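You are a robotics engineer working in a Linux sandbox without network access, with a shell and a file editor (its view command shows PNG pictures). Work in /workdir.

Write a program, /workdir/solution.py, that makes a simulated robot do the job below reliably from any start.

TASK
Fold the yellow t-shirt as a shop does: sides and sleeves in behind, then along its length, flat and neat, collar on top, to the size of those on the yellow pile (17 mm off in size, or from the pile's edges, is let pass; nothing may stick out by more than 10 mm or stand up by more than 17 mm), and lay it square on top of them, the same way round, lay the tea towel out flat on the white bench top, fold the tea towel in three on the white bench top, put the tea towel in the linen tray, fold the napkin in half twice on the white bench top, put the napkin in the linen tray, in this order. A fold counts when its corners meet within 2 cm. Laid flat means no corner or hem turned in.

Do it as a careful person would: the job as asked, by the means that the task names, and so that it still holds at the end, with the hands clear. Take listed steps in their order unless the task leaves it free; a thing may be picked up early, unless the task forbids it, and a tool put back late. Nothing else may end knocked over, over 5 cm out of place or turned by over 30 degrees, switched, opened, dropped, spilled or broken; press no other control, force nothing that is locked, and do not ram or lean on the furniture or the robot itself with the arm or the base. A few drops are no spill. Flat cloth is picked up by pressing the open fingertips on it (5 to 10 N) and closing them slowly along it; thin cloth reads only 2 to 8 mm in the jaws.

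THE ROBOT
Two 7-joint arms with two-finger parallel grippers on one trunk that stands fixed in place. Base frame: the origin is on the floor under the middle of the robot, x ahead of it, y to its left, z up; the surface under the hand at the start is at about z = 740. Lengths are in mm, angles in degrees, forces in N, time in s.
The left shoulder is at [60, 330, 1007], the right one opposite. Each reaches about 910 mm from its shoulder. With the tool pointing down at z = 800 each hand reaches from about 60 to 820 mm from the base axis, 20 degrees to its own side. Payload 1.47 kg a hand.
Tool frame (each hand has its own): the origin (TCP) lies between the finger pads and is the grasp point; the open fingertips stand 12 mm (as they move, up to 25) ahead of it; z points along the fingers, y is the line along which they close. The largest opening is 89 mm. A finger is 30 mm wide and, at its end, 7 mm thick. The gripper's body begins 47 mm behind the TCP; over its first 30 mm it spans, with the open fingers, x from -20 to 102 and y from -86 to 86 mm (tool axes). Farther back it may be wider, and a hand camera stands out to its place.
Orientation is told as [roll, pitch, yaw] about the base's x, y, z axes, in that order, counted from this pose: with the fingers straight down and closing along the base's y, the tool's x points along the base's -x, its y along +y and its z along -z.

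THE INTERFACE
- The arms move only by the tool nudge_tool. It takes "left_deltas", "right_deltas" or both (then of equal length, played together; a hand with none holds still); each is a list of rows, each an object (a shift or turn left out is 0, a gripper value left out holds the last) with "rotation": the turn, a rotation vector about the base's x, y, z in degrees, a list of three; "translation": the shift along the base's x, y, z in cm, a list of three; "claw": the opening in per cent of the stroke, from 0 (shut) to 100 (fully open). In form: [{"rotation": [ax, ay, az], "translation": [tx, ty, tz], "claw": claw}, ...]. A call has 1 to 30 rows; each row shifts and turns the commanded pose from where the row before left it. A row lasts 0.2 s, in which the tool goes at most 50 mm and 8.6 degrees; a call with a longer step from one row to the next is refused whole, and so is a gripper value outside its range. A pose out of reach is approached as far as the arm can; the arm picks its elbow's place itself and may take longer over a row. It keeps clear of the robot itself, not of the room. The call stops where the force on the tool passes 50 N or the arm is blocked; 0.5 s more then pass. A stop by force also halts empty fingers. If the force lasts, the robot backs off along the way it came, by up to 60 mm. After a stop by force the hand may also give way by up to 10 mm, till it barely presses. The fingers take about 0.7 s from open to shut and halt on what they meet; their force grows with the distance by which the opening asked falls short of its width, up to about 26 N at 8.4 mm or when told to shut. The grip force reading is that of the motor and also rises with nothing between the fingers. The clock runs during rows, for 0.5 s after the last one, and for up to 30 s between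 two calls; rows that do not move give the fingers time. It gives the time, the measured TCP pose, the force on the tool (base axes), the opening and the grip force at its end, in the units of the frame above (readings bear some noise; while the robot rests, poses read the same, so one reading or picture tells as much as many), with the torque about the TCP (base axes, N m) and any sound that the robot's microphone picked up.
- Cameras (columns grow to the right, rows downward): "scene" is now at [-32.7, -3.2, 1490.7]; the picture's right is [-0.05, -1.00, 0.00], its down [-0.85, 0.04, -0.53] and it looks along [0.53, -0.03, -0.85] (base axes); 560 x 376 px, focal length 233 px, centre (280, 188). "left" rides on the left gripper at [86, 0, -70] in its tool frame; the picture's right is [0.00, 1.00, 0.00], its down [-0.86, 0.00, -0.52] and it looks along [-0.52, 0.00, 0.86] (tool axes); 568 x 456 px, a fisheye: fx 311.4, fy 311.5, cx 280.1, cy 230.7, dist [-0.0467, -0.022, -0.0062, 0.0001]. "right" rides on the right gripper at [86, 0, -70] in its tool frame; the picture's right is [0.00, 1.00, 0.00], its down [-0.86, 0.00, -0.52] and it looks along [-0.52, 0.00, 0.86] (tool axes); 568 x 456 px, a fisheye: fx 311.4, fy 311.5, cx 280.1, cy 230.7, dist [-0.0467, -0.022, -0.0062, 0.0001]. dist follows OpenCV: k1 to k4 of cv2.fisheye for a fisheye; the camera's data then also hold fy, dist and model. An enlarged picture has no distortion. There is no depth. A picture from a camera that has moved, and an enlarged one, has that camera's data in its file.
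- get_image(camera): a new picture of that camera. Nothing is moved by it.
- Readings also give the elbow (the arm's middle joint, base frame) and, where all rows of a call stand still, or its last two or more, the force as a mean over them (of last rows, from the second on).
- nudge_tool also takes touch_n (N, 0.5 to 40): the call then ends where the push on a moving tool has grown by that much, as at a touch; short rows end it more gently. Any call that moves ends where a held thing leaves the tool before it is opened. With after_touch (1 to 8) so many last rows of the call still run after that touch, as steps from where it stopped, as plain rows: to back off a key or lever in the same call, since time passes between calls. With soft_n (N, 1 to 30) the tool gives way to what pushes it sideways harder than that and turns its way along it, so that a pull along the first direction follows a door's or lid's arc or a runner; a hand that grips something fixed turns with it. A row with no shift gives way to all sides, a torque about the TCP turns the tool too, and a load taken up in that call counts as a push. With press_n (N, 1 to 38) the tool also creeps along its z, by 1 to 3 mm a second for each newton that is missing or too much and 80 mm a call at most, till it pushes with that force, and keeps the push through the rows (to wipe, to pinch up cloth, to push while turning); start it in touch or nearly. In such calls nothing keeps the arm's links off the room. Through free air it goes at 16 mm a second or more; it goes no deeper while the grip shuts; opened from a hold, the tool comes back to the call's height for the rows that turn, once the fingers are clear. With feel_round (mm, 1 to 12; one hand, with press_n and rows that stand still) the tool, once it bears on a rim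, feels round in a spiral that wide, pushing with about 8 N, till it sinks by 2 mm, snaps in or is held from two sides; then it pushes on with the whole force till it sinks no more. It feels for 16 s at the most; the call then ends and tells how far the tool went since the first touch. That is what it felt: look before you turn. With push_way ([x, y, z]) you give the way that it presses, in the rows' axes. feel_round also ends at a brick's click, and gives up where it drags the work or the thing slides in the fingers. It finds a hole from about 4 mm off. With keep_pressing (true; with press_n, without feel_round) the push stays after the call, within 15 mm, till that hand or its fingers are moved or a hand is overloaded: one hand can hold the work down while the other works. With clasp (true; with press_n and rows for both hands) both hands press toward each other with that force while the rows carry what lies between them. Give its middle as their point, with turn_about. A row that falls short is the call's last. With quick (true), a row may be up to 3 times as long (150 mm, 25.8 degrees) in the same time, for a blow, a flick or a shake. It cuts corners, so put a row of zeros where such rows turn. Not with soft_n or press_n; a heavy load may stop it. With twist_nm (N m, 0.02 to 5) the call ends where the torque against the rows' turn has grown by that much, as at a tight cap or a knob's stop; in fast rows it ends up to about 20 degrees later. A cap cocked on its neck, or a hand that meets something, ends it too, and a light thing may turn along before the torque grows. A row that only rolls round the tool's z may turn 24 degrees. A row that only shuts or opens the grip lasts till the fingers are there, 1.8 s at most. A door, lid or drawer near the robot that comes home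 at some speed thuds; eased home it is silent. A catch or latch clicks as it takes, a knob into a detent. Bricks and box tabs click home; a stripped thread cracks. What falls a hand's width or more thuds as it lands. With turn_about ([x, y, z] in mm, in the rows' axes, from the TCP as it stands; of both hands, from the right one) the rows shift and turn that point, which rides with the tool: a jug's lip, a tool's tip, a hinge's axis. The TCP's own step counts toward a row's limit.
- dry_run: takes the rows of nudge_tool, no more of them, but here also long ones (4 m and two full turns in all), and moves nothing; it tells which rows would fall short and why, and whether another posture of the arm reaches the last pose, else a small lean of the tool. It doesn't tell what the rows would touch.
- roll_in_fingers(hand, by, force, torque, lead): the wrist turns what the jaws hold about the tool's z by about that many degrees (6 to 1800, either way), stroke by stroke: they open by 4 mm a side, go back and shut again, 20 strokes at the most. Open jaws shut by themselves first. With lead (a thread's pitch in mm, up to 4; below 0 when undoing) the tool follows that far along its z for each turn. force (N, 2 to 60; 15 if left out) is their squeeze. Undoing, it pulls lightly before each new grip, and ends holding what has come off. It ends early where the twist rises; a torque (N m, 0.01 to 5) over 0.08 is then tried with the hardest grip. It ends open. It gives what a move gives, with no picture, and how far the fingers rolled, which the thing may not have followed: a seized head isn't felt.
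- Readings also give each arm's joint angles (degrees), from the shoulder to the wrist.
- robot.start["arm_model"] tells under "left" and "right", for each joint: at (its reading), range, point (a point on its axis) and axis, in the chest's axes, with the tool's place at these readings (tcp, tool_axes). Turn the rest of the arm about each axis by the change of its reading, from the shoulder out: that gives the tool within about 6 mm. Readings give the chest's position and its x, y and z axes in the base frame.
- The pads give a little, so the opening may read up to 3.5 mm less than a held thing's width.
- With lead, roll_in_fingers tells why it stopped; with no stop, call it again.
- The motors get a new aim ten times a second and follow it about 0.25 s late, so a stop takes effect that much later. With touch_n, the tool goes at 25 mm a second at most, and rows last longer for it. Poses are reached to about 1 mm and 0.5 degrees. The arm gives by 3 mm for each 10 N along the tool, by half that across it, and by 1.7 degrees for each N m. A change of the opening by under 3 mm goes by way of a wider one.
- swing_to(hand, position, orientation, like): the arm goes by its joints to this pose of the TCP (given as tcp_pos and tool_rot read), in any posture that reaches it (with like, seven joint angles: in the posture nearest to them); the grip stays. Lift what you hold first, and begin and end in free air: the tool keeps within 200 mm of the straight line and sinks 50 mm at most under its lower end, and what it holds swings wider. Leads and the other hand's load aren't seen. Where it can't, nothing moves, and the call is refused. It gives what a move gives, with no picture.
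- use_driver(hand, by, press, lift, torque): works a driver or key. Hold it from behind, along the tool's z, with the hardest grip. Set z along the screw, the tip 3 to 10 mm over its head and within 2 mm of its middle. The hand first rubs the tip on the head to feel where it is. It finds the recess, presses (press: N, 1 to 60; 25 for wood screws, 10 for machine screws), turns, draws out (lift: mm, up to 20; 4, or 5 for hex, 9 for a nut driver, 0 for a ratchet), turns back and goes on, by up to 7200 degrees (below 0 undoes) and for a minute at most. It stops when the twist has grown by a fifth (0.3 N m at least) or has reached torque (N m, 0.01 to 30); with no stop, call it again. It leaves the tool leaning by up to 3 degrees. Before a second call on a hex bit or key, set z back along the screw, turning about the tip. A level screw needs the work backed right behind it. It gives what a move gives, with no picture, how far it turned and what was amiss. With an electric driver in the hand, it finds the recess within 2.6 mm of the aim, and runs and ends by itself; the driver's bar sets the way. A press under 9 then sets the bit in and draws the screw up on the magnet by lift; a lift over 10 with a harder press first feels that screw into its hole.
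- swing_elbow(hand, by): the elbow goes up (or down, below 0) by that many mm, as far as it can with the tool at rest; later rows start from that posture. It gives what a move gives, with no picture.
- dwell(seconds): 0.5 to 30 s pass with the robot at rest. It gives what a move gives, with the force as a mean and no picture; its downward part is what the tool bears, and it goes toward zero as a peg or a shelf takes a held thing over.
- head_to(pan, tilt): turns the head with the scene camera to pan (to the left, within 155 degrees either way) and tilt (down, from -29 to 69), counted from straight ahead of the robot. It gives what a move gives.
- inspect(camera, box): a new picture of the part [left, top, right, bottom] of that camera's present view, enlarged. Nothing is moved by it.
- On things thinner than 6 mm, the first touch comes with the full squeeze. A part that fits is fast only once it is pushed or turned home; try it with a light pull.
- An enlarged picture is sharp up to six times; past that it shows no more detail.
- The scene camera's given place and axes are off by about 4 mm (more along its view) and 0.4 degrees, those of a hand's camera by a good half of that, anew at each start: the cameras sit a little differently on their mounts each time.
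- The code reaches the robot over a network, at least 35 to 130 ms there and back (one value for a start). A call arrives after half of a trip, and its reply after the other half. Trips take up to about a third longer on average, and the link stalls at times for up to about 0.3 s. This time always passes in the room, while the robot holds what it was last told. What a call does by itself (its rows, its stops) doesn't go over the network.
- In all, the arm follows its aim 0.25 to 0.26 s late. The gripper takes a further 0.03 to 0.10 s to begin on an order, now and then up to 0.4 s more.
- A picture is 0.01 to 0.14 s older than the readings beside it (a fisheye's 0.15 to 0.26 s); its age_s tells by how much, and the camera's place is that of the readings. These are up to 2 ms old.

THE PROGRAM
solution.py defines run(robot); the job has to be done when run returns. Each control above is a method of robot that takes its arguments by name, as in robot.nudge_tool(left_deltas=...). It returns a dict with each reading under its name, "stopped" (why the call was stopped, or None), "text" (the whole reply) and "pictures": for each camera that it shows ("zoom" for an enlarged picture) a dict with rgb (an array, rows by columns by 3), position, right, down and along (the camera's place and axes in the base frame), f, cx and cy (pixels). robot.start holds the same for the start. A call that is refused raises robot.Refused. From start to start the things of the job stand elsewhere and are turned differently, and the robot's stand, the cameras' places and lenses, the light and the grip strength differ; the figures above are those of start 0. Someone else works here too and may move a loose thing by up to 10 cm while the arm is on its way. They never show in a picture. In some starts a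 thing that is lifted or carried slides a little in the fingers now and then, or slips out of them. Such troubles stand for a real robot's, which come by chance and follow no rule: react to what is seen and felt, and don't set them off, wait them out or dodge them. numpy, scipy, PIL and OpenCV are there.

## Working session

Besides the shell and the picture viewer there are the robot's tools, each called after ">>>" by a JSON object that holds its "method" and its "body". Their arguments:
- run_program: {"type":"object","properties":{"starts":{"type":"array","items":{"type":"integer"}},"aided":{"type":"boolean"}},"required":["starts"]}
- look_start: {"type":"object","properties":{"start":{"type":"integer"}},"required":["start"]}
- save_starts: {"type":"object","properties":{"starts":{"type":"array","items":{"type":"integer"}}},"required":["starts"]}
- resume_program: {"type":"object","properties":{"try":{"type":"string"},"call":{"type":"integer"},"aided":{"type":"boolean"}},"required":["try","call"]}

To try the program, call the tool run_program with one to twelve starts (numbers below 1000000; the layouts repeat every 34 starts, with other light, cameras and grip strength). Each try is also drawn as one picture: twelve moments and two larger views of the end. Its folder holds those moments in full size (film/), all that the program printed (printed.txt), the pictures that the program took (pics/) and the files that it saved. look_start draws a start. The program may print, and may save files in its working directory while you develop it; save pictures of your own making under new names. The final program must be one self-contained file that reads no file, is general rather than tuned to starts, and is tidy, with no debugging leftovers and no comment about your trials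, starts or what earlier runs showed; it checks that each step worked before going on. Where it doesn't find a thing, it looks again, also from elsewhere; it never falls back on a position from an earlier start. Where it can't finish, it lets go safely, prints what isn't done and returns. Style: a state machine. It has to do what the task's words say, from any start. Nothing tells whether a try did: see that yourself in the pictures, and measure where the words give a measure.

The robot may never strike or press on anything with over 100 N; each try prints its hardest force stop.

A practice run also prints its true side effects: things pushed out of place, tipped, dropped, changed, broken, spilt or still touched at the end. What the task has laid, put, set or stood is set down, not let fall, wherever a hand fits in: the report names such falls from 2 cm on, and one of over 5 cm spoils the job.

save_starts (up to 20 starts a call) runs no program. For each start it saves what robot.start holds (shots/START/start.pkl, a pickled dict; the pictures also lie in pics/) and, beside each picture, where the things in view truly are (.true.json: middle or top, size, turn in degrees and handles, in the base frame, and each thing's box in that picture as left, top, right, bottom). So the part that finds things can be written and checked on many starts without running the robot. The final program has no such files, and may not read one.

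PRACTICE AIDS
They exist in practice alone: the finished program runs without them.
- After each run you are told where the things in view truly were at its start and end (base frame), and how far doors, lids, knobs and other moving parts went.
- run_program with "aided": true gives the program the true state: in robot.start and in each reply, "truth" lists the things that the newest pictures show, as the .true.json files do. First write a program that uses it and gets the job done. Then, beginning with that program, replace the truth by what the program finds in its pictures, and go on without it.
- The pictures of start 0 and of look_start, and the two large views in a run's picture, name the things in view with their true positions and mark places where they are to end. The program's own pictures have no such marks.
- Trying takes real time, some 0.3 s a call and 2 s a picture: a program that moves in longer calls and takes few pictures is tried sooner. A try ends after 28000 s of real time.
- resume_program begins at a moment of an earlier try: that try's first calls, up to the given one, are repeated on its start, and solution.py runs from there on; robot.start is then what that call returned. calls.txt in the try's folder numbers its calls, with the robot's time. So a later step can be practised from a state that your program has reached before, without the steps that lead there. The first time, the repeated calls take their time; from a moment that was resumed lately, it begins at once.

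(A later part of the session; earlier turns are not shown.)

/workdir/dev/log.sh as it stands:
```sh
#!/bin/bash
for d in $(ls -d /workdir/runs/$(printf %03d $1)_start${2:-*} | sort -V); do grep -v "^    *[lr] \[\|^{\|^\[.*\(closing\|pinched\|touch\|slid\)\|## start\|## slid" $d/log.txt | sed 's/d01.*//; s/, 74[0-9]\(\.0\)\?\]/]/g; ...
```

>>> {"method": "run_program", "body": {"starts": [0,2,3,5,8,10,11,12,15,17,21,29], "aided": true}}

```text
start 0: the program ran to its end; ended at 287 s after 130 calls; force stops 0; side effects: none; picture: runs/019_start0/film.png
truly, at the start (base frame, mm): yellow t-shirt middle [456.0, 120.0, 742.0], its own corners (two of the hem, then the upper outer ends) [[225.0, 287.0, 742.0], [225.0, -46.0, 742.0], [571.0, -132.0, 743.0], [571.0, 372.0, 743.0]], the middle of its top edge [659.0, 120.0, 742.0], 100% lying open; tea towel middle [357.0, 483.0, 758.0], its own corners [[300.0, 550.0, 741.0], [388.0, 618.0, 752.0], [407.0, 367.0, 741.0], [280.0, 355.0, 741.0]], 28% lying open; white bench top top [565.0, 120.0, 740.0], turned 90.0 degrees; tray top [602.0, 702.0, 745.0], turned -95.0 degrees; napkin middle [387.0, -344.0, 740.0], its own corners [[219.0, -254.0, 740.0], [298.0, -513.0, 740.0], [555.0, -432.0, 740.0], [478.0, -177.0, 740.0]], 100% lying open; linen tray middle [602.0, 702.0, 755.0], turned -95.0 degrees; folded yellow t-shirt middle [632.0, -317.0, 771.0], turned -88.0 degrees; folded yellow t-shirt middle [637.0, -310.0, 750.0], turned -91.0 degrees
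truly, at the end (base frame, mm): yellow t-shirt middle [835.0, -565.0, 768.0], its own corners (two of the hem, then the upper outer ends) [[762.0, -535.0, 742.0], [760.0, -592.0, 742.0], [808.0, -613.0, 742.0], [833.0, -481.0, 741.0]], the middle of its top edge [878.0, -513.0, 766.0], 19% lying open; tea towel middle [571.0, 658.0, 759.0], its own corners [[539.0, 454.0, 741.0], [659.0, 535.0, 746.0], [665.0, 858.0, 746.0], [588.0, 587.0, 763.0]], 37% lying open; white bench top top [565.0, 120.0, 740.0], turned 90.0 degrees; tray top [602.0, 702.0, 745.0], turned -95.0 degrees; napkin middle [627.0, 692.0, 758.0], its own corners [[569.0, 621.0, 758.0], [601.0, 599.0, 762.0], [657.0, 749.0, 749.0], [655.0, 756.0, 756.0]], 23% lying open; folded yellow t-shirt middle [633.0, -315.0, 771.0], turned -89.0 degrees; linen tray middle [602.0, 702.0, 755.0], turned -95.0 degrees; folded yellow t-shirt middle [638.0, -309.0, 750.0], turned -91.0 degrees

start 2: the program ran to its end; ended at 292 s after 127 calls; force stops 0; side effects: none; picture: runs/019_start2/film.png
truly, at the start (base frame, mm): yellow t-shirt middle [456.0, 70.0, 742.0], its own corners (two of the hem, then the upper outer ends) [[224.0, 237.0, 742.0], [225.0, -96.0, 742.0], [571.0, -182.0, 743.0], [571.0, 323.0, 743.0]], the middle of its top edge [659.0, 70.0, 742.0], 100% lying open; tea towel middle [357.0, 433.0, 758.0], its own corners [[300.0, 500.0, 741.0], [387.0, 568.0, 752.0], [407.0, 317.0, 741.0], [280.0, 305.0, 741.0]], 28% lying open; white bench top top [565.0, 70.0, 740.0], turned 90.0 degrees; tray top [704.0, 574.0, 745.0], turned -97.0 degrees; napkin middle [363.0, -372.0, 740.0], its own corners [[196.0, -280.0, 740.0], [271.0, -539.0, 740.0], [530.0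, -464.0, 740.0], [455.0, -205.0, 740.0]], 100% lying open; linen tray middle [704.0, 574.0, 755.0], turned -97.0 degrees; folded yellow t-shirt middle [754.0, -271.0, 771.0], turned -101.0 degrees; folded yellow t-shirt middle [761.0, -266.0, 750.0], turned -104.0 degrees
truly, at the end (base frame, mm): yellow t-shirt middle [837.0, -568.0, 769.0], its own corners (two of the hem, then the upper outer ends) [[774.0, -533.0, 741.0], [768.0, -586.0, 741.0], [834.0, -615.0, 741.0], [826.0, -536.0, 741.0]], the middle of its top edge [871.0, -485.0, 770.0], 18% lying open; tea towel middle [756.0, 591.0, 762.0], its own corners [[760.0, 409.0, 749.0], [761.0, 620.0, 747.0], [810.0, 682.0, 759.0], [781.0, 483.0, 751.0]], 31% lying open; white bench top top [565.0, 70.0, 740.0], turned 90.0 degrees; tray top [704.0, 574.0, 745.0], turned -97.0 degrees; napkin middle [734.0, 611.0, 770.0], its own corners [[724.0, 530.0, 747.0], [729.0, 520.0, 747.0], [788.0, 622.0, 806.0], [787.0, 657.0, 810.0]], 25% lying open; linen tray middle [704.0, 574.0, 755.0], turned -97.0 degrees; folded yellow t-shirt middle [754.0, -271.0, 771.0], turned -101.0 degrees

start 3: the program ran to its end; ended at 293 s after 125 calls; force stops 0; side effects: none; picture: runs/019_start3/film.png
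truly, at the start (base frame, mm): yellow t-shirt middle [456.0, 20.0, 742.0], its own corners (two of the hem, then the upper outer ends) [[224.0, 187.0, 742.0], [225.0, -146.0, 742.0], [571.0, -232.0, 743.0], [571.0, 273.0, 743.0]], the middle of its top edge [659.0, 20.0, 742.0], 100% lying open; tea towel middle [357.0, 383.0, 758.0], its own corners [[300.0, 450.0, 741.0], [387.0, 518.0, 752.0], [407.0, 267.0, 741.0], [280.0, 255.0, 741.0]], 28% lying open; white bench top top [565.0, 20.0, 740.0], turned 90.0 degrees; tray top [746.0, 478.0, 745.0], turned 84.0 degrees; napkin middle [367.0, -411.0, 740.0], its own corners [[239.0, -269.0, 740.0], [226.0, -539.0, 740.0], [495.0, -552.0, 740.0], [509.0, -283.0, 740.0]], 100% lying open; folded yellow t-shirt middle [645.0, -354.0, 771.0], turned -90.0 degrees; folded yellow t-shirt middle [651.0, -348.0, 750.0], turned -93.0 degrees
truly, at the end (base frame, mm): yellow t-shirt middle [837.0, -569.0, 773.0], its own corners (two of the hem, then the upper outer ends) [[773.0, -514.0, 742.0], [768.0, -565.0, 742.0], [805.0, -605.0, 741.0], [839.0, -503.0, 741.0]], the middle of its top edge [908.0, -531.0, 768.0], 16% lying open; tea towel middle [757.0, 481.0, 752.0], its own corners [[764.0, 307.0, 773.0], [762.0, 516.0, 746.0], [806.0, 640.0, 752.0], [795.0, 362.0, 751.0]], 35% lying open; white bench top top [565.0, 20.0, 740.0], turned 90.0 degrees; tray top [746.0, 478.0, 745.0], turned 84.0 degrees; napkin middle [764.0, 471.0, 768.0], its own corners [[743.0, 444.0, 758.0], [735.0, 384.0, 750.0], [814.0, 509.0, 763.0], [795.0, 541.0, 762.0]], 22% lying open; folded yellow t-shirt middle [645.0, -354.0, 771.0], turned -90.0 degrees; folded yellow t-shirt middle [651.0, -348.0, 750.0], turned -93.0 degrees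; linen tray middle [746.0, 478.0, 755.0], turned 84.0 degrees

start 5: the program ran to its end; ended at 267 s after 102 calls; force stops 0; side effects: none; picture: runs/019_start5/film.png
truly, at the start (base frame, mm): yellow t-shirt middle [456.0, 20.0, 742.0], its own corners (two of the hem, then the upper outer ends) [[224.0, 187.0, 742.0], [225.0, -146.0, 742.0], [571.0, -232.0, 743.0], [571.0, 273.0, 743.0]], the middle of its top edge [659.0, 20.0, 742.0], 100% lying open; tea towel middle [357.0, 383.0, 758.0], its own corners [[300.0, 450.0, 741.0], [387.0, 518.0, 752.0], [407.0, 267.0, 741.0], [280.0, 255.0, 741.0]], 28% lying open; white bench top top [565.0, 20.0, 740.0], turned 90.0 degrees; tray top [640.0, 499.0, 745.0], turned 96.0 degrees; napkin middle [375.0, -413.0, 740.0], its own corners [[243.0, -275.0, 740.0], [238.0, -545.0, 740.0], [508.0, -550.0, 740.0], [513.0, -280.0, 740.0]], 100% lying open; linen tray middle [640.0, 499.0, 755.0], turned 96.0 degrees; folded yellow t-shirt middle [794.0, -233.0, 771.0], turned -95.0 degrees
truly, at the end (base frame, mm): yellow t-shirt middle [850.0, -569.0, 770.0], its own corners (two of the hem, then the upper outer ends) [[779.0, -518.0, 742.0], [790.0, -560.0, 741.0], [836.0, -572.0, 741.0], [872.0, -496.0, 741.0]], the middle of its top edge [949.0, -613.0, 741.0], 18% lying open; tea towel middle [643.0, 493.0, 753.0], its own corners [[729.0, 307.0, 763.0], [687.0, 582.0, 746.0], [684.0, 653.0, 746.0], [646.0, 375.0, 755.0]], 40% lying open; white bench top top [565.0, 20.0, 740.0], turned 90.0 degrees; tray top [640.0, 499.0, 745.0], turned 96.0 degrees; napkin middle [418.0, -10.0, 740.0], its own corners [[285.0, 29.0, 740.0], [292.0, -59.0, 740.0], [548.0, -55.0, 740.0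], [544.0, 43.0, 740.0]], 33% lying open; linen tray middle [640.0, 499.0, 755.0], turned 96.0 degrees

start 8: the program ran to its end; ended at 282 s after 125 calls; force stops 0; side effects: none; picture: runs/019_start8/film.png
truly, at the start (base frame, mm): yellow t-shirt middle [456.0, 20.0, 742.0], its own corners (two of the hem, then the upper outer ends) [[225.0, 187.0, 742.0], [225.0, -146.0, 742.0], [571.0, -232.0, 743.0], [571.0, 272.0, 743.0]], the middle of its top edge [659.0, 20.0, 742.0], 100% lying open; tea towel middle [357.0, 383.0, 758.0], its own corners [[300.0, 450.0, 741.0], [388.0, 518.0, 752.0], [407.0, 267.0, 741.0], [280.0, 255.0, 741.0]], 28% lying open; white bench top top [565.0, 20.0, 740.0], turned 90.0 degrees; tray top [697.0, 553.0, 745.0], turned 104.0 degrees; napkin middle [368.0, -408.0, 740.0], its own corners [[250.0, -258.0, 740.0], [218.0, -526.0, 740.0], [486.0, -558.0, 740.0], [518.0, -290.0, 740.0]], 100% lying open; folded yellow t-shirt middle [650.0, -355.0, 771.0], turned -87.0 degrees; folded yellow t-shirt middle [656.0, -348.0, 750.0], turned -89.0 degrees
truly, at the end (base frame, mm): yellow t-shirt middle [832.0, -561.0, 771.0], its own corners (two of the hem, then the upper outer ends) [[775.0, -532.0, 742.0], [779.0, -574.0, 741.0], [799.0, -621.0, 741.0], [845.0, -503.0, 741.0]], the middle of its top edge [896.0, -526.0, 768.0], 16% lying open; tea towel middle [696.0, 495.0, 755.0], its own corners [[802.0, 292.0, 749.0], [695.0, 398.0, 778.0], [673.0, 720.0, 754.0], [769.0, 512.0, 746.0]], 41% lying open; white bench top top [565.0, 20.0, 740.0], turned 90.0 degrees; tray top [697.0, 553.0, 745.0], turned 104.0 degrees; napkin middle [670.0, 506.0, 773.0], its own corners [[651.0, 408.0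, 800.0], [692.0, 427.0, 766.0], [737.0, 612.0, 756.0], [597.0, 546.0, 770.0]], 36% lying open; folded yellow t-shirt middle [650.0, -355.0, 771.0], turned -87.0 degrees; linen tray middle [697.0, 553.0, 755.0], turned 104.0 degrees; folded yellow t-shirt middle [656.0, -348.0, 750.0], turned -89.0 degrees

start 10: the program ran to its end; ended at 298 s after 130 calls; force stops 0; side effects: none; picture: runs/019_start10/film.png
truly, at the start (base frame, mm): yellow t-shirt middle [456.0, 70.0, 742.0], its own corners (two of the hem, then the upper outer ends) [[224.0, 237.0, 742.0], [225.0, -96.0, 742.0], [571.0, -182.0, 743.0], [571.0, 323.0, 743.0]], the middle of its top edge [659.0, 70.0, 742.0], 100% lying open; tea towel middle [357.0, 433.0, 758.0], its own corners [[300.0, 500.0, 741.0], [387.0, 568.0, 752.0], [407.0, 317.0, 741.0], [280.0, 305.0, 741.0]], 28% lying open; white bench top top [565.0, 70.0, 740.0], turned 90.0 degrees; tray top [679.0, 525.0, 745.0], turned -21.0 degrees; napkin middle [334.0, -362.0, 740.0], its own corners [[187.0, -241.0, 740.0], [213.0, -509.0, 740.0], [482.0, -483.0, 740.0], [455.0, -214.0, 740.0]], 100% lying open; linen tray middle [679.0, 525.0, 755.0], turned -21.0 degrees
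truly, at the end (base frame, mm): yellow t-shirt middle [840.0, -564.0, 771.0], its own corners (two of the hem, then the upper outer ends) [[764.0, -521.0, 742.0], [760.0, -572.0, 742.0], [803.0, -605.0, 743.0], [837.0, -494.0, 741.0]], the middle of its top edge [903.0, -523.0, 755.0], 18% lying open; tea towel middle [683.0, 520.0, 753.0], its own corners [[501.0, 512.0, 746.0], [733.0, 544.0, 746.0], [792.0, 415.0, 747.0], [557.0, 557.0, 749.0]], 40% lying open; white bench top top [565.0, 70.0, 740.0], turned 90.0 degrees; tray top [679.0, 525.0, 745.0], turned -21.0 degrees; napkin middle [661.0, 529.0, 763.0], its own corners [[614.0, 471.0, 771.0], [575.0, 466.0, 764.0], [738.0, 545.0, 758.0], [739.0, 554.0, 748.0]], 26% lying open; linen tray middle [679.0, 525.0, 755.0], turned -21.0 degrees; folded yellow t-shirt middle [709.0, -313.0, 771.0], turned -80.0 degrees; folded yellow t-shirt middle [713.0, -306.0, 750.0], turned -82.0 degrees

start 11: the program ran to its end; ended at 252 s after 107 calls; force stops 0; side effects: none; picture: runs/019_start11/film.png
truly, at the start (base frame, mm): yellow t-shirt middle [456.0, -30.0, 742.0], its own corners (two of the hem, then the upper outer ends) [[225.0, 137.0, 742.0], [225.0, -196.0, 742.0], [571.0, -282.0, 743.0], [571.0, 222.0, 743.0]], the middle of its top edge [659.0, -30.0, 742.0], 100% lying open; tea towel middle [357.0, 333.0, 758.0], its own corners [[300.0, 400.0, 741.0], [388.0, 468.0, 752.0], [407.0, 217.0, 741.0], [280.0, 205.0, 741.0]], 28% lying open; white bench top top [565.0, -30.0, 740.0], turned 90.0 degrees; tray top [565.0, 643.0, 745.0], turned -8.0 degrees; napkin middle [386.0, -473.0, 740.0], its own corners [[256.0, -333.0, 740.0], [246.0, -603.0, 740.0], [516.0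, -613.0, 740.0], [526.0, -343.0, 740.0]], 100% lying open
truly, at the end (base frame, mm): yellow t-shirt middle [843.0, -572.0, 771.0], its own corners (two of the hem, then the upper outer ends) [[751.0, -483.0, 787.0], [749.0, -514.0, 783.0], [798.0, -583.0, 741.0], [837.0, -512.0, 741.0]], the middle of its top edge [894.0, -537.0, 754.0], 20% lying open; tea towel middle [571.0, 646.0, 751.0], its own corners [[431.0, 723.0, 749.0], [718.0, 679.0, 746.0], [703.0, 557.0, 748.0], [437.0, 615.0, 749.0]], 34% lying open; white bench top top [565.0, -30.0, 740.0], turned 90.0 degrees; tray top [565.0, 643.0, 745.0], turned -8.0 degrees; napkin middle [421.0, -18.0, 741.0], its own corners [[295.0, 35.0, 740.0], [300.0, -87.0, 740.0], [556.0, -64.0, 740.0], [544.0, 36.0, 740.0]], 40% lying open; linen tray middle [565.0, 643.0, 755.0], turned -8.0 degrees; folded yellow t-shirt middle [692.0, -431.0, 771.0], turned -92.0 degrees; folded yellow t-shirt middle [698.0, -425.0, 750.0], turned -95.0 degrees

start 12: the program ran to its end; ended at 271 s after 102 calls; force stops 0; side effects: none; picture: runs/019_start12/film.png
truly, at the start (base frame, mm): yellow t-shirt middle [456.0, 70.0, 742.0], its own corners (two of the hem, then the upper outer ends) [[224.0, 237.0, 742.0], [225.0, -96.0, 742.0], [571.0, -182.0, 743.0], [571.0, 323.0, 743.0]], the middle of its top edge [659.0, 70.0, 742.0], 100% lying open; tea towel middle [357.0, 433.0, 758.0], its own corners [[300.0, 500.0, 741.0], [387.0, 568.0, 752.0], [407.0, 317.0, 741.0], [280.0, 305.0, 741.0]], 28% lying open; white bench top top [565.0, 70.0, 740.0], turned 90.0 degrees; tray top [727.0, 635.0, 745.0], turned -5.0 degrees; napkin middle [365.0, -383.0, 740.0], its own corners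 [[220.0, -259.0, 740.0], [241.0, -528.0, 740.0], [510.0, -507.0, 740.0], [489.0, -238.0, 740.0]], 100% lying open; folded yellow t-shirt middle [730.0, -322.0, 771.0], turned -56.0 degrees; linen tray middle [727.0, 635.0, 755.0], turned -5.0 degrees; folded yellow t-shirt middle [731.0, -314.0, 750.0], turned -59.0 degrees
truly, at the end (base frame, mm): yellow t-shirt middle [832.0, -579.0, 767.0], its own corners (two of the hem, then the upper outer ends) [[764.0, -538.0, 741.0], [739.0, -601.0, 742.0], [825.0, -608.0, 741.0], [811.0, -509.0, 741.0]], the middle of its top edge [854.0, -517.0, 760.0], 22% lying open; tea towel middle [753.0, 629.0, 758.0], its own corners [[632.0, 512.0, 741.0], [811.0, 644.0, 746.0], [889.0, 565.0, 765.0], [635.0, 666.0, 764.0]], 37% lying open; white bench top top [565.0, 70.0, 740.0], turned 90.0 degrees; tray top [727.0, 635.0, 745.0], turned -5.0 degrees; napkin middle [419.0, -13.0, 740.0], its own corners [[289.0, 29.0, 740.0], [294.0, -64.0, 740.0], [545.0, -56.0, 740.0], [534.0, 48.0, 740.0]], 32% lying open; linen tray middle [727.0, 635.0, 755.0], turned -5.0 degrees; folded yellow t-shirt middle [730.0, -322.0, 771.0], turned -56.0 degrees; folded yellow t-shirt middle [731.0, -314.0, 750.0], turned -59.0 degrees

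start 15: the program ran to its end; ended at 291 s after 130 calls; force stops 0; side effects: none; picture: runs/019_start15/film.png
truly, at the start (base frame, mm): yellow t-shirt middle [456.0, 20.0, 742.0], its own corners (two of the hem, then the upper outer ends) [[225.0, 187.0, 742.0], [225.0, -146.0, 742.0], [571.0, -232.0, 743.0], [571.0, 272.0, 743.0]], the middle of its top edge [659.0, 20.0, 742.0], 100% lying open; tea towel middle [357.0, 383.0, 758.0], its own corners [[300.0, 450.0, 741.0], [388.0, 518.0, 752.0], [407.0, 267.0, 741.0], [280.0, 255.0, 741.0]], 28% lying open; white bench top top [565.0, 20.0, 740.0], turned 90.0 degrees; tray top [649.0, 594.0, 745.0], turned -178.0 degrees; napkin middle [399.0, -421.0, 740.0], its own corners [[250.0, -301.0, 740.0], [279.0, -570.0, 740.0], [548.0, -541.0, 740.0], [519.0, -272.0, 740.0]], 100% lying open; linen tray middle [649.0, 594.0, 755.0], turned -178.0 degrees
truly, at the end (base frame, mm): yellow t-shirt middle [834.0, -569.0, 769.0], its own corners (two of the hem, then the upper outer ends) [[763.0, -538.0, 742.0], [761.0, -608.0, 741.0], [832.0, -584.0, 741.0], [817.0, -511.0, 741.0]], the middle of its top edge [912.0, -636.0, 743.0], 20% lying open; tea towel middle [603.0, 551.0, 754.0], its own corners [[434.0, 436.0, 741.0], [484.0, 514.0, 756.0], [808.0, 544.0, 746.0], [529.0, 546.0, 760.0]], 42% lying open; white bench top top [565.0, 20.0, 740.0], turned 90.0 degrees; tray top [649.0, 594.0, 745.0], turned -178.0 degrees; napkin middle [626.0, 534.0, 765.0], its own corners [[571.0, 441.0, 748.0], [575.0, 485.0, 783.0], [696.0, 643.0, 755.0], [563.0, 556.0, 765.0]], 35% lying open; linen tray middle [649.0, 594.0, 755.0], turned -178.0 degrees; folded yellow t-shirt middle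 [772.0, -306.0, 771.0], turned -62.0 degrees

start 17: the program ran to its end; ended at 281 s after 125 calls; force stops 0; side effects: none; picture: runs/019_start17/film.png
truly, at the start (base frame, mm): yellow t-shirt middle [456.0, 20.0, 742.0], its own corners (two of the hem, then the upper outer ends) [[225.0, 187.0, 742.0], [225.0, -146.0, 742.0], [571.0, -232.0, 743.0], [571.0, 272.0, 743.0]], the middle of its top edge [659.0, 20.0, 742.0], 100% lying open; tea towel middle [357.0, 383.0, 758.0], its own corners [[300.0, 450.0, 741.0], [388.0, 518.0, 752.0], [407.0, 267.0, 741.0], [280.0, 255.0, 741.0]], 28% lying open; white bench top top [565.0, 20.0, 740.0], turned 90.0 degrees; tray top [673.0, 612.0, 745.0], turned -136.0 degrees; napkin middle [384.0, -412.0, 740.0], its own corners [[242.0, -284.0, 740.0], [256.0, -554.0, 740.0], [526.0, -540.0, 740.0], [512.0, -270.0, 740.0]], 100% lying open; linen tray middle [673.0, 612.0, 755.0], turned -136.0 degrees
truly, at the end (base frame, mm): yellow t-shirt middle [832.0, -579.0, 769.0], its own corners (two of the hem, then the upper outer ends) [[770.0, -551.0, 741.0], [752.0, -608.0, 741.0], [829.0, -621.0, 741.0], [821.0, -510.0, 741.0]], the middle of its top edge [851.0, -530.0, 767.0], 19% lying open; tea towel middle [701.0, 622.0, 751.0], its own corners [[564.0, 529.0, 749.0], [736.0, 763.0, 746.0], [834.0, 686.0, 758.0], [666.0, 474.0, 760.0]], 33% lying open; white bench top top [565.0, 20.0, 740.0], turned 90.0 degrees; tray top [673.0, 612.0, 745.0], turned -136.0 degrees; napkin middle [663.0, 593.0, 771.0], its own corners [[571.0, 582.0, 747.0], [574.0, 568.0, 762.0], [742.0, 599.0, 758.0], [734.0, 611.0, 749.0]], 19% lying open; linen tray middle [673.0, 612.0, 755.0],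 turned -136.0 degrees; folded yellow t-shirt middle [755.0, -325.0, 771.0], turned -59.0 degrees; folded yellow t-shirt middle [756.0, -316.0, 750.0], turned -61.0 degrees

start 21: the program ran to its end; ended at 238 s after 102 calls; force stops 0; side effects: none; picture: runs/019_start21/film.png
truly, at the start (base frame, mm): yellow t-shirt middle [456.0, 20.0, 742.0], its own corners (two of the hem, then the upper outer ends) [[224.0, 187.0, 742.0], [225.0, -146.0, 742.0], [571.0, -232.0, 743.0], [571.0, 273.0, 743.0]], the middle of its top edge [659.0, 20.0, 742.0], 100% lying open; tea towel middle [357.0, 383.0, 758.0], its own corners [[300.0, 450.0, 741.0], [387.0, 518.0, 752.0], [407.0, 267.0, 741.0], [280.0, 255.0, 741.0]], 28% lying open; white bench top top [565.0, 20.0, 740.0], turned 90.0 degrees; tray top [775.0, 510.0, 745.0], turned -96.0 degrees; napkin middle [353.0, -412.0, 740.0], its own corners [[247.0, -253.0, 740.0], [195.0, -518.0, 740.0], [460.0, -570.0, 740.0], [512.0, -305.0, 740.0]], 100% lying open; linen tray middle [775.0, 510.0, 755.0], turned -96.0 degrees
truly, at the end (base frame, mm): yellow t-shirt middle [830.0, -573.0, 772.0], its own corners (two of the hem, then the upper outer ends) [[764.0, -522.0, 742.0], [753.0, -582.0, 741.0], [814.0, -619.0, 741.0], [825.0, -505.0, 741.0]], the middle of its top edge [862.0, -531.0, 759.0], 19% lying open; tea towel middle [788.0, 496.0, 753.0], its own corners [[758.0, 349.0, 788.0], [699.0, 490.0, 747.0], [825.0, 668.0, 748.0], [863.0, 395.0, 771.0]], 35% lying open; white bench top top [565.0, 20.0, 740.0], turned 90.0 degrees; tray top [775.0, 510.0, 745.0], turned -96.0 degrees; napkin middle [421.0, -17.0, 740.0], its own corners [[286.0, 21.0, 740.0], [302.0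, -76.0, 740.0], [553.0, -50.0, 740.0], [542.0, 36.0, 740.0]], 34% lying open; linen tray middle [775.0, 510.0, 755.0], turned -96.0 degrees; folded yellow t-shirt middle [771.0, -360.0, 771.0], turned -68.0 degrees; folded yellow t-shirt middle [774.0, -352.0, 750.0], turned -71.0 degrees

start 29: the program ran to its end; ended at 243 s after 102 calls; force stops 0; side effects: none; picture: runs/019_start29/film.png
truly, at the start (base frame, mm): yellow t-shirt middle [456.0, 70.0, 742.0], its own corners (two of the hem, then the upper outer ends) [[225.0, 237.0, 742.0], [225.0, -96.0, 742.0], [571.0, -182.0, 743.0], [571.0, 322.0, 743.0]], the middle of its top edge [659.0, 70.0, 742.0], 100% lying open; tea towel middle [357.0, 433.0, 758.0], its own corners [[300.0, 500.0, 741.0], [388.0, 568.0, 752.0], [407.0, 317.0, 741.0], [280.0, 305.0, 741.0]], 28% lying open; white bench top top [565.0, 70.0, 740.0], turned 90.0 degrees; tray top [774.0, 616.0, 745.0], turned -75.0 degrees; napkin middle [385.0, -369.0, 740.0], its own corners [[231.0, -256.0, 740.0], [272.0, -523.0, 740.0], [539.0, -482.0, 740.0], [498.0, -215.0, 740.0]], 100% lying open; folded yellow t-shirt middle [653.0, -318.0, 771.0], turned -84.0 degrees; folded yellow t-shirt middle [658.0, -311.0, 750.0], turned -87.0 degrees; linen tray middle [774.0, 616.0, 755.0], turned -75.0 degrees
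truly, at the end (base frame, mm): yellow t-shirt middle [840.0, -569.0, 773.0], its own corners (two of the hem, then the upper outer ends) [[769.0, -517.0, 742.0], [770.0, -566.0, 741.0], [807.0, -612.0, 741.0], [838.0, -507.0, 741.0]], the middle of its top edge [892.0, -524.0, 758.0], 16% lying open; tea towel middle [786.0, 620.0, 754.0], its own corners [[793.0, 460.0, 747.0], [785.0, 589.0, 767.0], [781.0, 790.0, 751.0], [883.0, 525.0, 759.0]], 32% lying open; white bench top top [565.0, 70.0, 740.0], turned 90.0 degrees; tray top [774.0, 616.0, 745.0], turned -76.0 degrees; napkin middle [418.0, -17.0, 740.0], its own corners [[284.0, 21.0, 740.0], [296.0, -66.0, 740.0], [542.0, -61.0, 740.0], [527.0, 41.0, 740.0]], 31% lying open; folded yellow t-shirt middle [653.0, -318.0, 771.0], turned -84.0 degrees; folded yellow t-shirt middle [658.0, -311.0, 750.0], turned -87.0 degrees; linen tray middle [774.0, 616.0, 755.0], turned -76.0 degrees
```

```bash
cd /workdir; W=110 dev/log.sh 19 | sed 's/\[\[.*\]\] //' | grep -v "# tri\|# slid.*open 1$" | tr '\n' ' ' | sed 's/L \([0-9]*\) {/\nL \1 {/g; s/   */ /g'
```

```text
L 0 {} grab r2.2 grab l13.2 grab l2 stop stopped in row 1 (left hand): the force on the tool changed by as much as was asked; the c # laid 105 top 12 open 0.98 sides [292,427,283,434] grab l2.5/r4.6 # three 141 top 34 open 0.33 DCBA along [ 25. 17. 100. 143.] across [-154. 139. 143. -85.] grab l2.8 # in tray 168 top 62 open 0.37 DCBA along [-253. -161. 161. -116.] across [ 40. -71. -49. 4.] # slid 188 top 22 open 0.86 grab l1.4/r2.1 # fold1 217 top 17 open 0.4 gaps 21 19 grab l2.3 # fold2 246 top 27 open 0.2 spread 36 grab l0 l1.7 # in tray 285 top 41 open 0.23 spread 166 off [ 25. -10.] real 1447 
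L 2 {'d': 14,'opb': 50,'nop': 70,'op3': 48,'two': 36} grab r2.2 grab l6.4 grab l2.1 stop stopped in row 1 (right hand): the force on the tool changed by as much as was asked; the # laid 107 top 11 open 0.98 sides [293,432,279,433] grab l5.1/r2.2 # three 146 top 23 open 0.35 DCBA along [ 22. 18. 144. 170.] across [-149. 141. 150. -129.] grab l6.4 # in tray 177 top 46 open 0.43 DCBA along [-172. 45. 153. -121.] across [-46. -51. -65. -46.] grab l1.6/r2.1 # fold1 228 top 7 open 0.46 gaps 6 8 grab l3.1/r3.1 [252.5 real 1119] path stopped stop=stopped in row 8 (left hand): the arm was blocked (arm near the robot's bo # fold2 264 top 23 open 0.21 spread 39 grab l2.1 # in tray 290 top 85 open 0.25 spread 149 off [30. 37.] real 1390 
L 3 {'lean': -20,'nop': 80,'op3': 66,'nd': 22,'nop3': 66,'in': 20} grab r2.9 grab l5.2 grab l2.1 stop stopped in row 1 (left hand): the force on the tool changed by as much as was asked; the c # laid 111 top 24 open 0.97 sides [284,420,276,430] grab l2.3/r5 # three 150 top 24 open 0.35 DCBA along [ 33. 19. 151. 143.] across [-162. 128. 133. -142.] grab l4 # in tray 177 top 42 open 0.35 DCBA along [-168. 39. 167. -110.] across [-36. -12. -42. -61.] grab l1.5/r1.5 # fold1 235 top 7 open 0.43 gaps 6 2 grab l2 # fold2 263 top 36 open 0.19 spread 40 grab l2.1 # in tray 292 top 56 open 0.22 spread 168 off [18. -7.] real 1402 
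L 5 {'rel': 60,'up': 1,'nop': 88,'op': 76,'r3': -20,'mid': 40} grab r1.9 grab l2.4 grab l2.1 stop stopped in row 1 (right hand): the force on the tool changed by as much as was asked; the # laid 106 top 11 open 0.97 sides [292,425,280,428] grab l4/r2.7 # three 146 top 21 open 0.36 DCBA along [ 26. 34. 135. 160.] across [-147. 145. 149. -134.] grab l3.8 # in tray 173 top 37 open 0.4 DCBA along [-200. 78. 149. -124.] across [-68. -55. -60. 7.] grab l0.2/r0 l0.1/r0.1 l0/r0 real 1304 
L 8 {'drag': 50,'nop': 70,'ninset': 48,'op3': 64,'f2': 9.5,'in': 8} grab r2.2 grab l2.8 grab l2.7 stop stopped in row 1 (left hand): the force on the tool changed by as much as was asked; the c # laid 104 top 12 open 0.99 sides [289,432,282,434] grab l2.1/r2.4 # three 138 top 25 open 0.36 DCBA along [ 29. 16. 146. 168.] across [-156. 134. 151. -131.] grab l2.4 # in tray 170 top 50 open 0.41 DCBA along [-281. -167. 169. -59.] across [-39. 70. -10. -56.] grab l1.8/r1.8 # fold1 225 top 12 open 0.44 gaps 12 11 grab l1.9 # fold2 252 top 16 open 0.22 spread 26 grab l1.7 # in tray 279 top 62 open 0.36 spread 221 off [-27. -47.] real 1366 
L 10 {'tw': 30,'nop': 80,'ninset': 20,'r3': 20,'nroll': 50} grab r2.3 grab l2.3 grab l1.8 stop stopped in row 1 (left hand): the force on the tool changed by as much as was asked; the c # laid 101 top 14 open 0.99 sides [294,432,277,429] grab l2.2/r2.7 # three 140 top 39 open 0.34 DCBA along [ 26. 21. 146. 126.] across [-156. 141. 125. -76.] grab l6.4 # in tray 175 top 52 open 0.4 DCBA along [-164. 44. 144. -126.] across [-86. 37. -63. -20.] grab l1.6/r1.6 # fold1 231 top 7 open 0.43 gaps 5 6 grab l2.3 # fold2 260 top 18 open 0.22 spread 8 grab l0 l2.4 # in tray 296 top 47 open 0.26 spread 186 off [-18. 4.] real 1433 
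L 11 {'v': 240,'nop': 74,'two': 40,'op3': 70,'nd': 10,'nop3': 48,'in': 26} grab r2.7 grab l10.1 grab l0 l2.4 stop stopped in row 1 (left hand): the force on the tool changed by as much as was asked; the c # laid 111 top 20 open 0.93 sides [294,371,264,415] grab l2.1/r2.3 # three 150 top 31 open 0.33 DCBA along [ 22. 19. 147. 116.] across [-152. 143. 138. -141.] grab l11.5 # in tray 179 top 30 open 0.34 DCBA along [-144. 147. 149. -123.] across [ 61. 57. -66. -46.] grab l0.1/r0 l0/r0 l2.1/r0 real 1182 
L 12 {'rel': 14,'up': 1,'nop': 88,'nop2': 84,'op': 76,'r3': -20} grab r2.7 grab l6.3 grab l3 stop stopped in row 1 (left hand): the force on the tool changed by as much as was asked; the c # laid 117 top 9 open 1 sides [290,438,288,441] grab l4.4/r3.6 # three 158 top 32 open 0.34 DCBA along [ 32. 31. 140. 156.] across [-145. 147. 146. -122.] grab l3.1 # in tray 187 top 50 open 0.37 DCBA along [-84. 83. 167. -94.] across [-131. 16. -56. 23.] grab l0.3/r0.3 l0/r0.1 l0/r0.3 real 1198 
L 15 {'d': 12,'opb': 46,'drag': 0,'nop': 70,'op3': 44,'nroll': 20,'in': 8} grab r1.7 grab l10.8 grab l0.1 l2.4 stop stopped in row 1 (right hand): the force on the tool changed by as much as was asked; the # laid 112 top 18 open 0.95 sides [291,417,277,426] grab l6.6/r3.3 # three 152 top 33 open 0.37 DCBA along [ 38. 13. 110. 131.] across [-166. 126. 149. -131.] grab l4.3 # in tray 183 top 45 open 0.42 DCBA along [-231. -168. 156. -124.] across [-158. -73. -53. -45.] grab l1.7/r1.5 # fold1 234 top 16 open 0.44 gaps 17 4 grab l1.9 # fold2 261 top 15 open 0.22 spread 8 grab l1.5 # in tray 289 top 46 open 0.35 spread 238 off [-23. -60.] real 1363 
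L 17 {'tw': -30,'nop': 80,'nop2': 80,'mid': 66,'op3': 80,'in': 24} grab r2.3 grab l8.8 grab l2 stop stopped in row 1 (left hand): the force on the tool changed by as much as was asked; the c # laid 103 top 17 open 0.95 sides [292,421,262,431] grab l2.4/r6.7 # three 140 top 34 open 0.32 DCBA along [ 24. 14. 148. 148.] across [-154. 138. 137. -65.] grab l6.2 # in tray 167 top 39 open 0.33 DCBA along [-136. 150. 166. -102.] across [ 16. 65. -59. -94.] grab l1.7/r1.9 # fold1 222 top 9 open 0.43 gaps 5 4 grab l2.1 # fold2 251 top 20 open 0.21 spread 25 grab l1.6 # in tray 280 top 76 open 0.19 spread 172 off [-10. -19.] real 1420 
L 21 {'lean': -35,'nop': 74,'two': 34,'nop2': 80,'f2': 9.5,'r3': 20} grab r2.5 grab l8.9 grab l2 stop stopped in row 1 (left hand): the force on the tool changed by as much as was asked; the c # laid 98 top 16 open 0.98 sides [290,425,274,432] grab l2.4/r7.8 # three 133 top 22 open 0.36 DCBA along [ -5. -4. 136. 152.] across [-145. 144. 142. -140.] grab l2.9 # in tray 165 top 48 open 0.35 DCBA along [-162. -28. 162. -105.] across [ 0. 73. -33. -100.] grab l0/r0.1 l0/r0.2 l0/r0 real 1141 
L 29 {'rel': 60,'up': 20,'nop': 88,'ninset': 48,'mid': 30,'nd': 22,'nop3': 72} grab r1.7 grab l5.5 grab l2 stop stopped in row 1 (left hand): the force on the tool changed by as much as was asked; the c # laid 102 top 13 open 0.97 sides [288,425,273,435] grab l2.4/r4.7 # three 137 top 37 open 0.34 DCBA along [ 25. 18. 145. 145.] across [-153. 138. 126. -82.] grab l11.3 # in tray 168 top 34 open 0.32 DCBA along [-156. -29. 166. -116.] across [ 22. -4. -52. -82.] grab l0/r0 l0.1/r0 l0.2/r0.1 real 1157 
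```

```bash
cd /workdir; ls; ls runs keep dev
```

```text
__pycache__
dev
keep
pics
runs
shots
solution.py
start0
view
dev:
e1.py
e10.py
e11.py
e12.py
e13.py
e14.py
e15.py
e2.py
e3.py
e4.py
e5.py
e6.py
e7.py
e8.py
e9.py
kin.py
lay.py
lib0.py
lib1.py
lib2.py
lib3.py
log.sh
mk.sh
mont.py
v.py
vw.py

keep:
014_start62
014_start63
017_start12
017_start28
017_start7
r18

runs:
003_start3
004_start15
004_start3
004_start5
004_start8
005_start0
005_start1
005_start11
005_start17
005_start24
005_start29
005_start3
005_start8
006_start1
006_start11
006_start15
006_start17
006_start2
006_start21
006_start24
006_start3
006_start30
006_start5
006_start8
007_start1
007_start11
007_start15
007_start17
007_start2
007_start21
007_start24
007_start3
007_start5
007_start8
008_start0
008_start1
008_start11
008_start17
008_start2
008_start24
008_start29
008_start3
008_start8
009_start13
009_start14
009_start15
009_start18
009_start20
009_start22
009_start26
009_start27
009_start31
009_start32
009_start4
009_start6
010_start13
010_start20
010_start26
010_start3
010_start31
010_start4
010_start5
010_start8
011_start13
011_start14
011_start15
011_start18
011_start20
011_start22
011_start26
011_start27
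011_start31
011_start32
011_start4
011_start6
012_start13
012_start14
012_start15
012_start18
012_start20
012_start22
012_start26
012_start27
012_start31
012_start32
012_start4
012_start6
013_start0
013_start10
013_start12
013_start18
013_start2
013_start23
013_start28
013_start29
013_start31
013_start32
013_start7
013_start9
014_start34
014_start36
014_start41
014_start43
014_start44
014_start46
014_start52
014_start57
014_start62
014_start63
014_start65
014_start66
015_start13
015_start14
015_start15
015_start18
015_start20
015_start22
015_start26
015_start27
015_start31
015_start32
015_start4
015_start6
016_start13
016_start14
016_start15
016_start18
016_start20
016_start22
016_start26
016_start27
016_start31
016_start32
016_start4
016_start6
017_start0
017_start10
017_start12
017_start18
017_start2
017_start23
017_start28
017_start29
017_start31
017_start32
017_start7
017_start9
018_start1
018_start11
018_start13
018_start14
018_start15
018_start17
018_start20
018_start3
018_start4
018_start5
018_start6
018_start8
019_start0
019_start10
019_start11
019_start12
019_start15
019_start17
019_start2
019_start21
019_start29
019_start3
019_start5
019_start8
```

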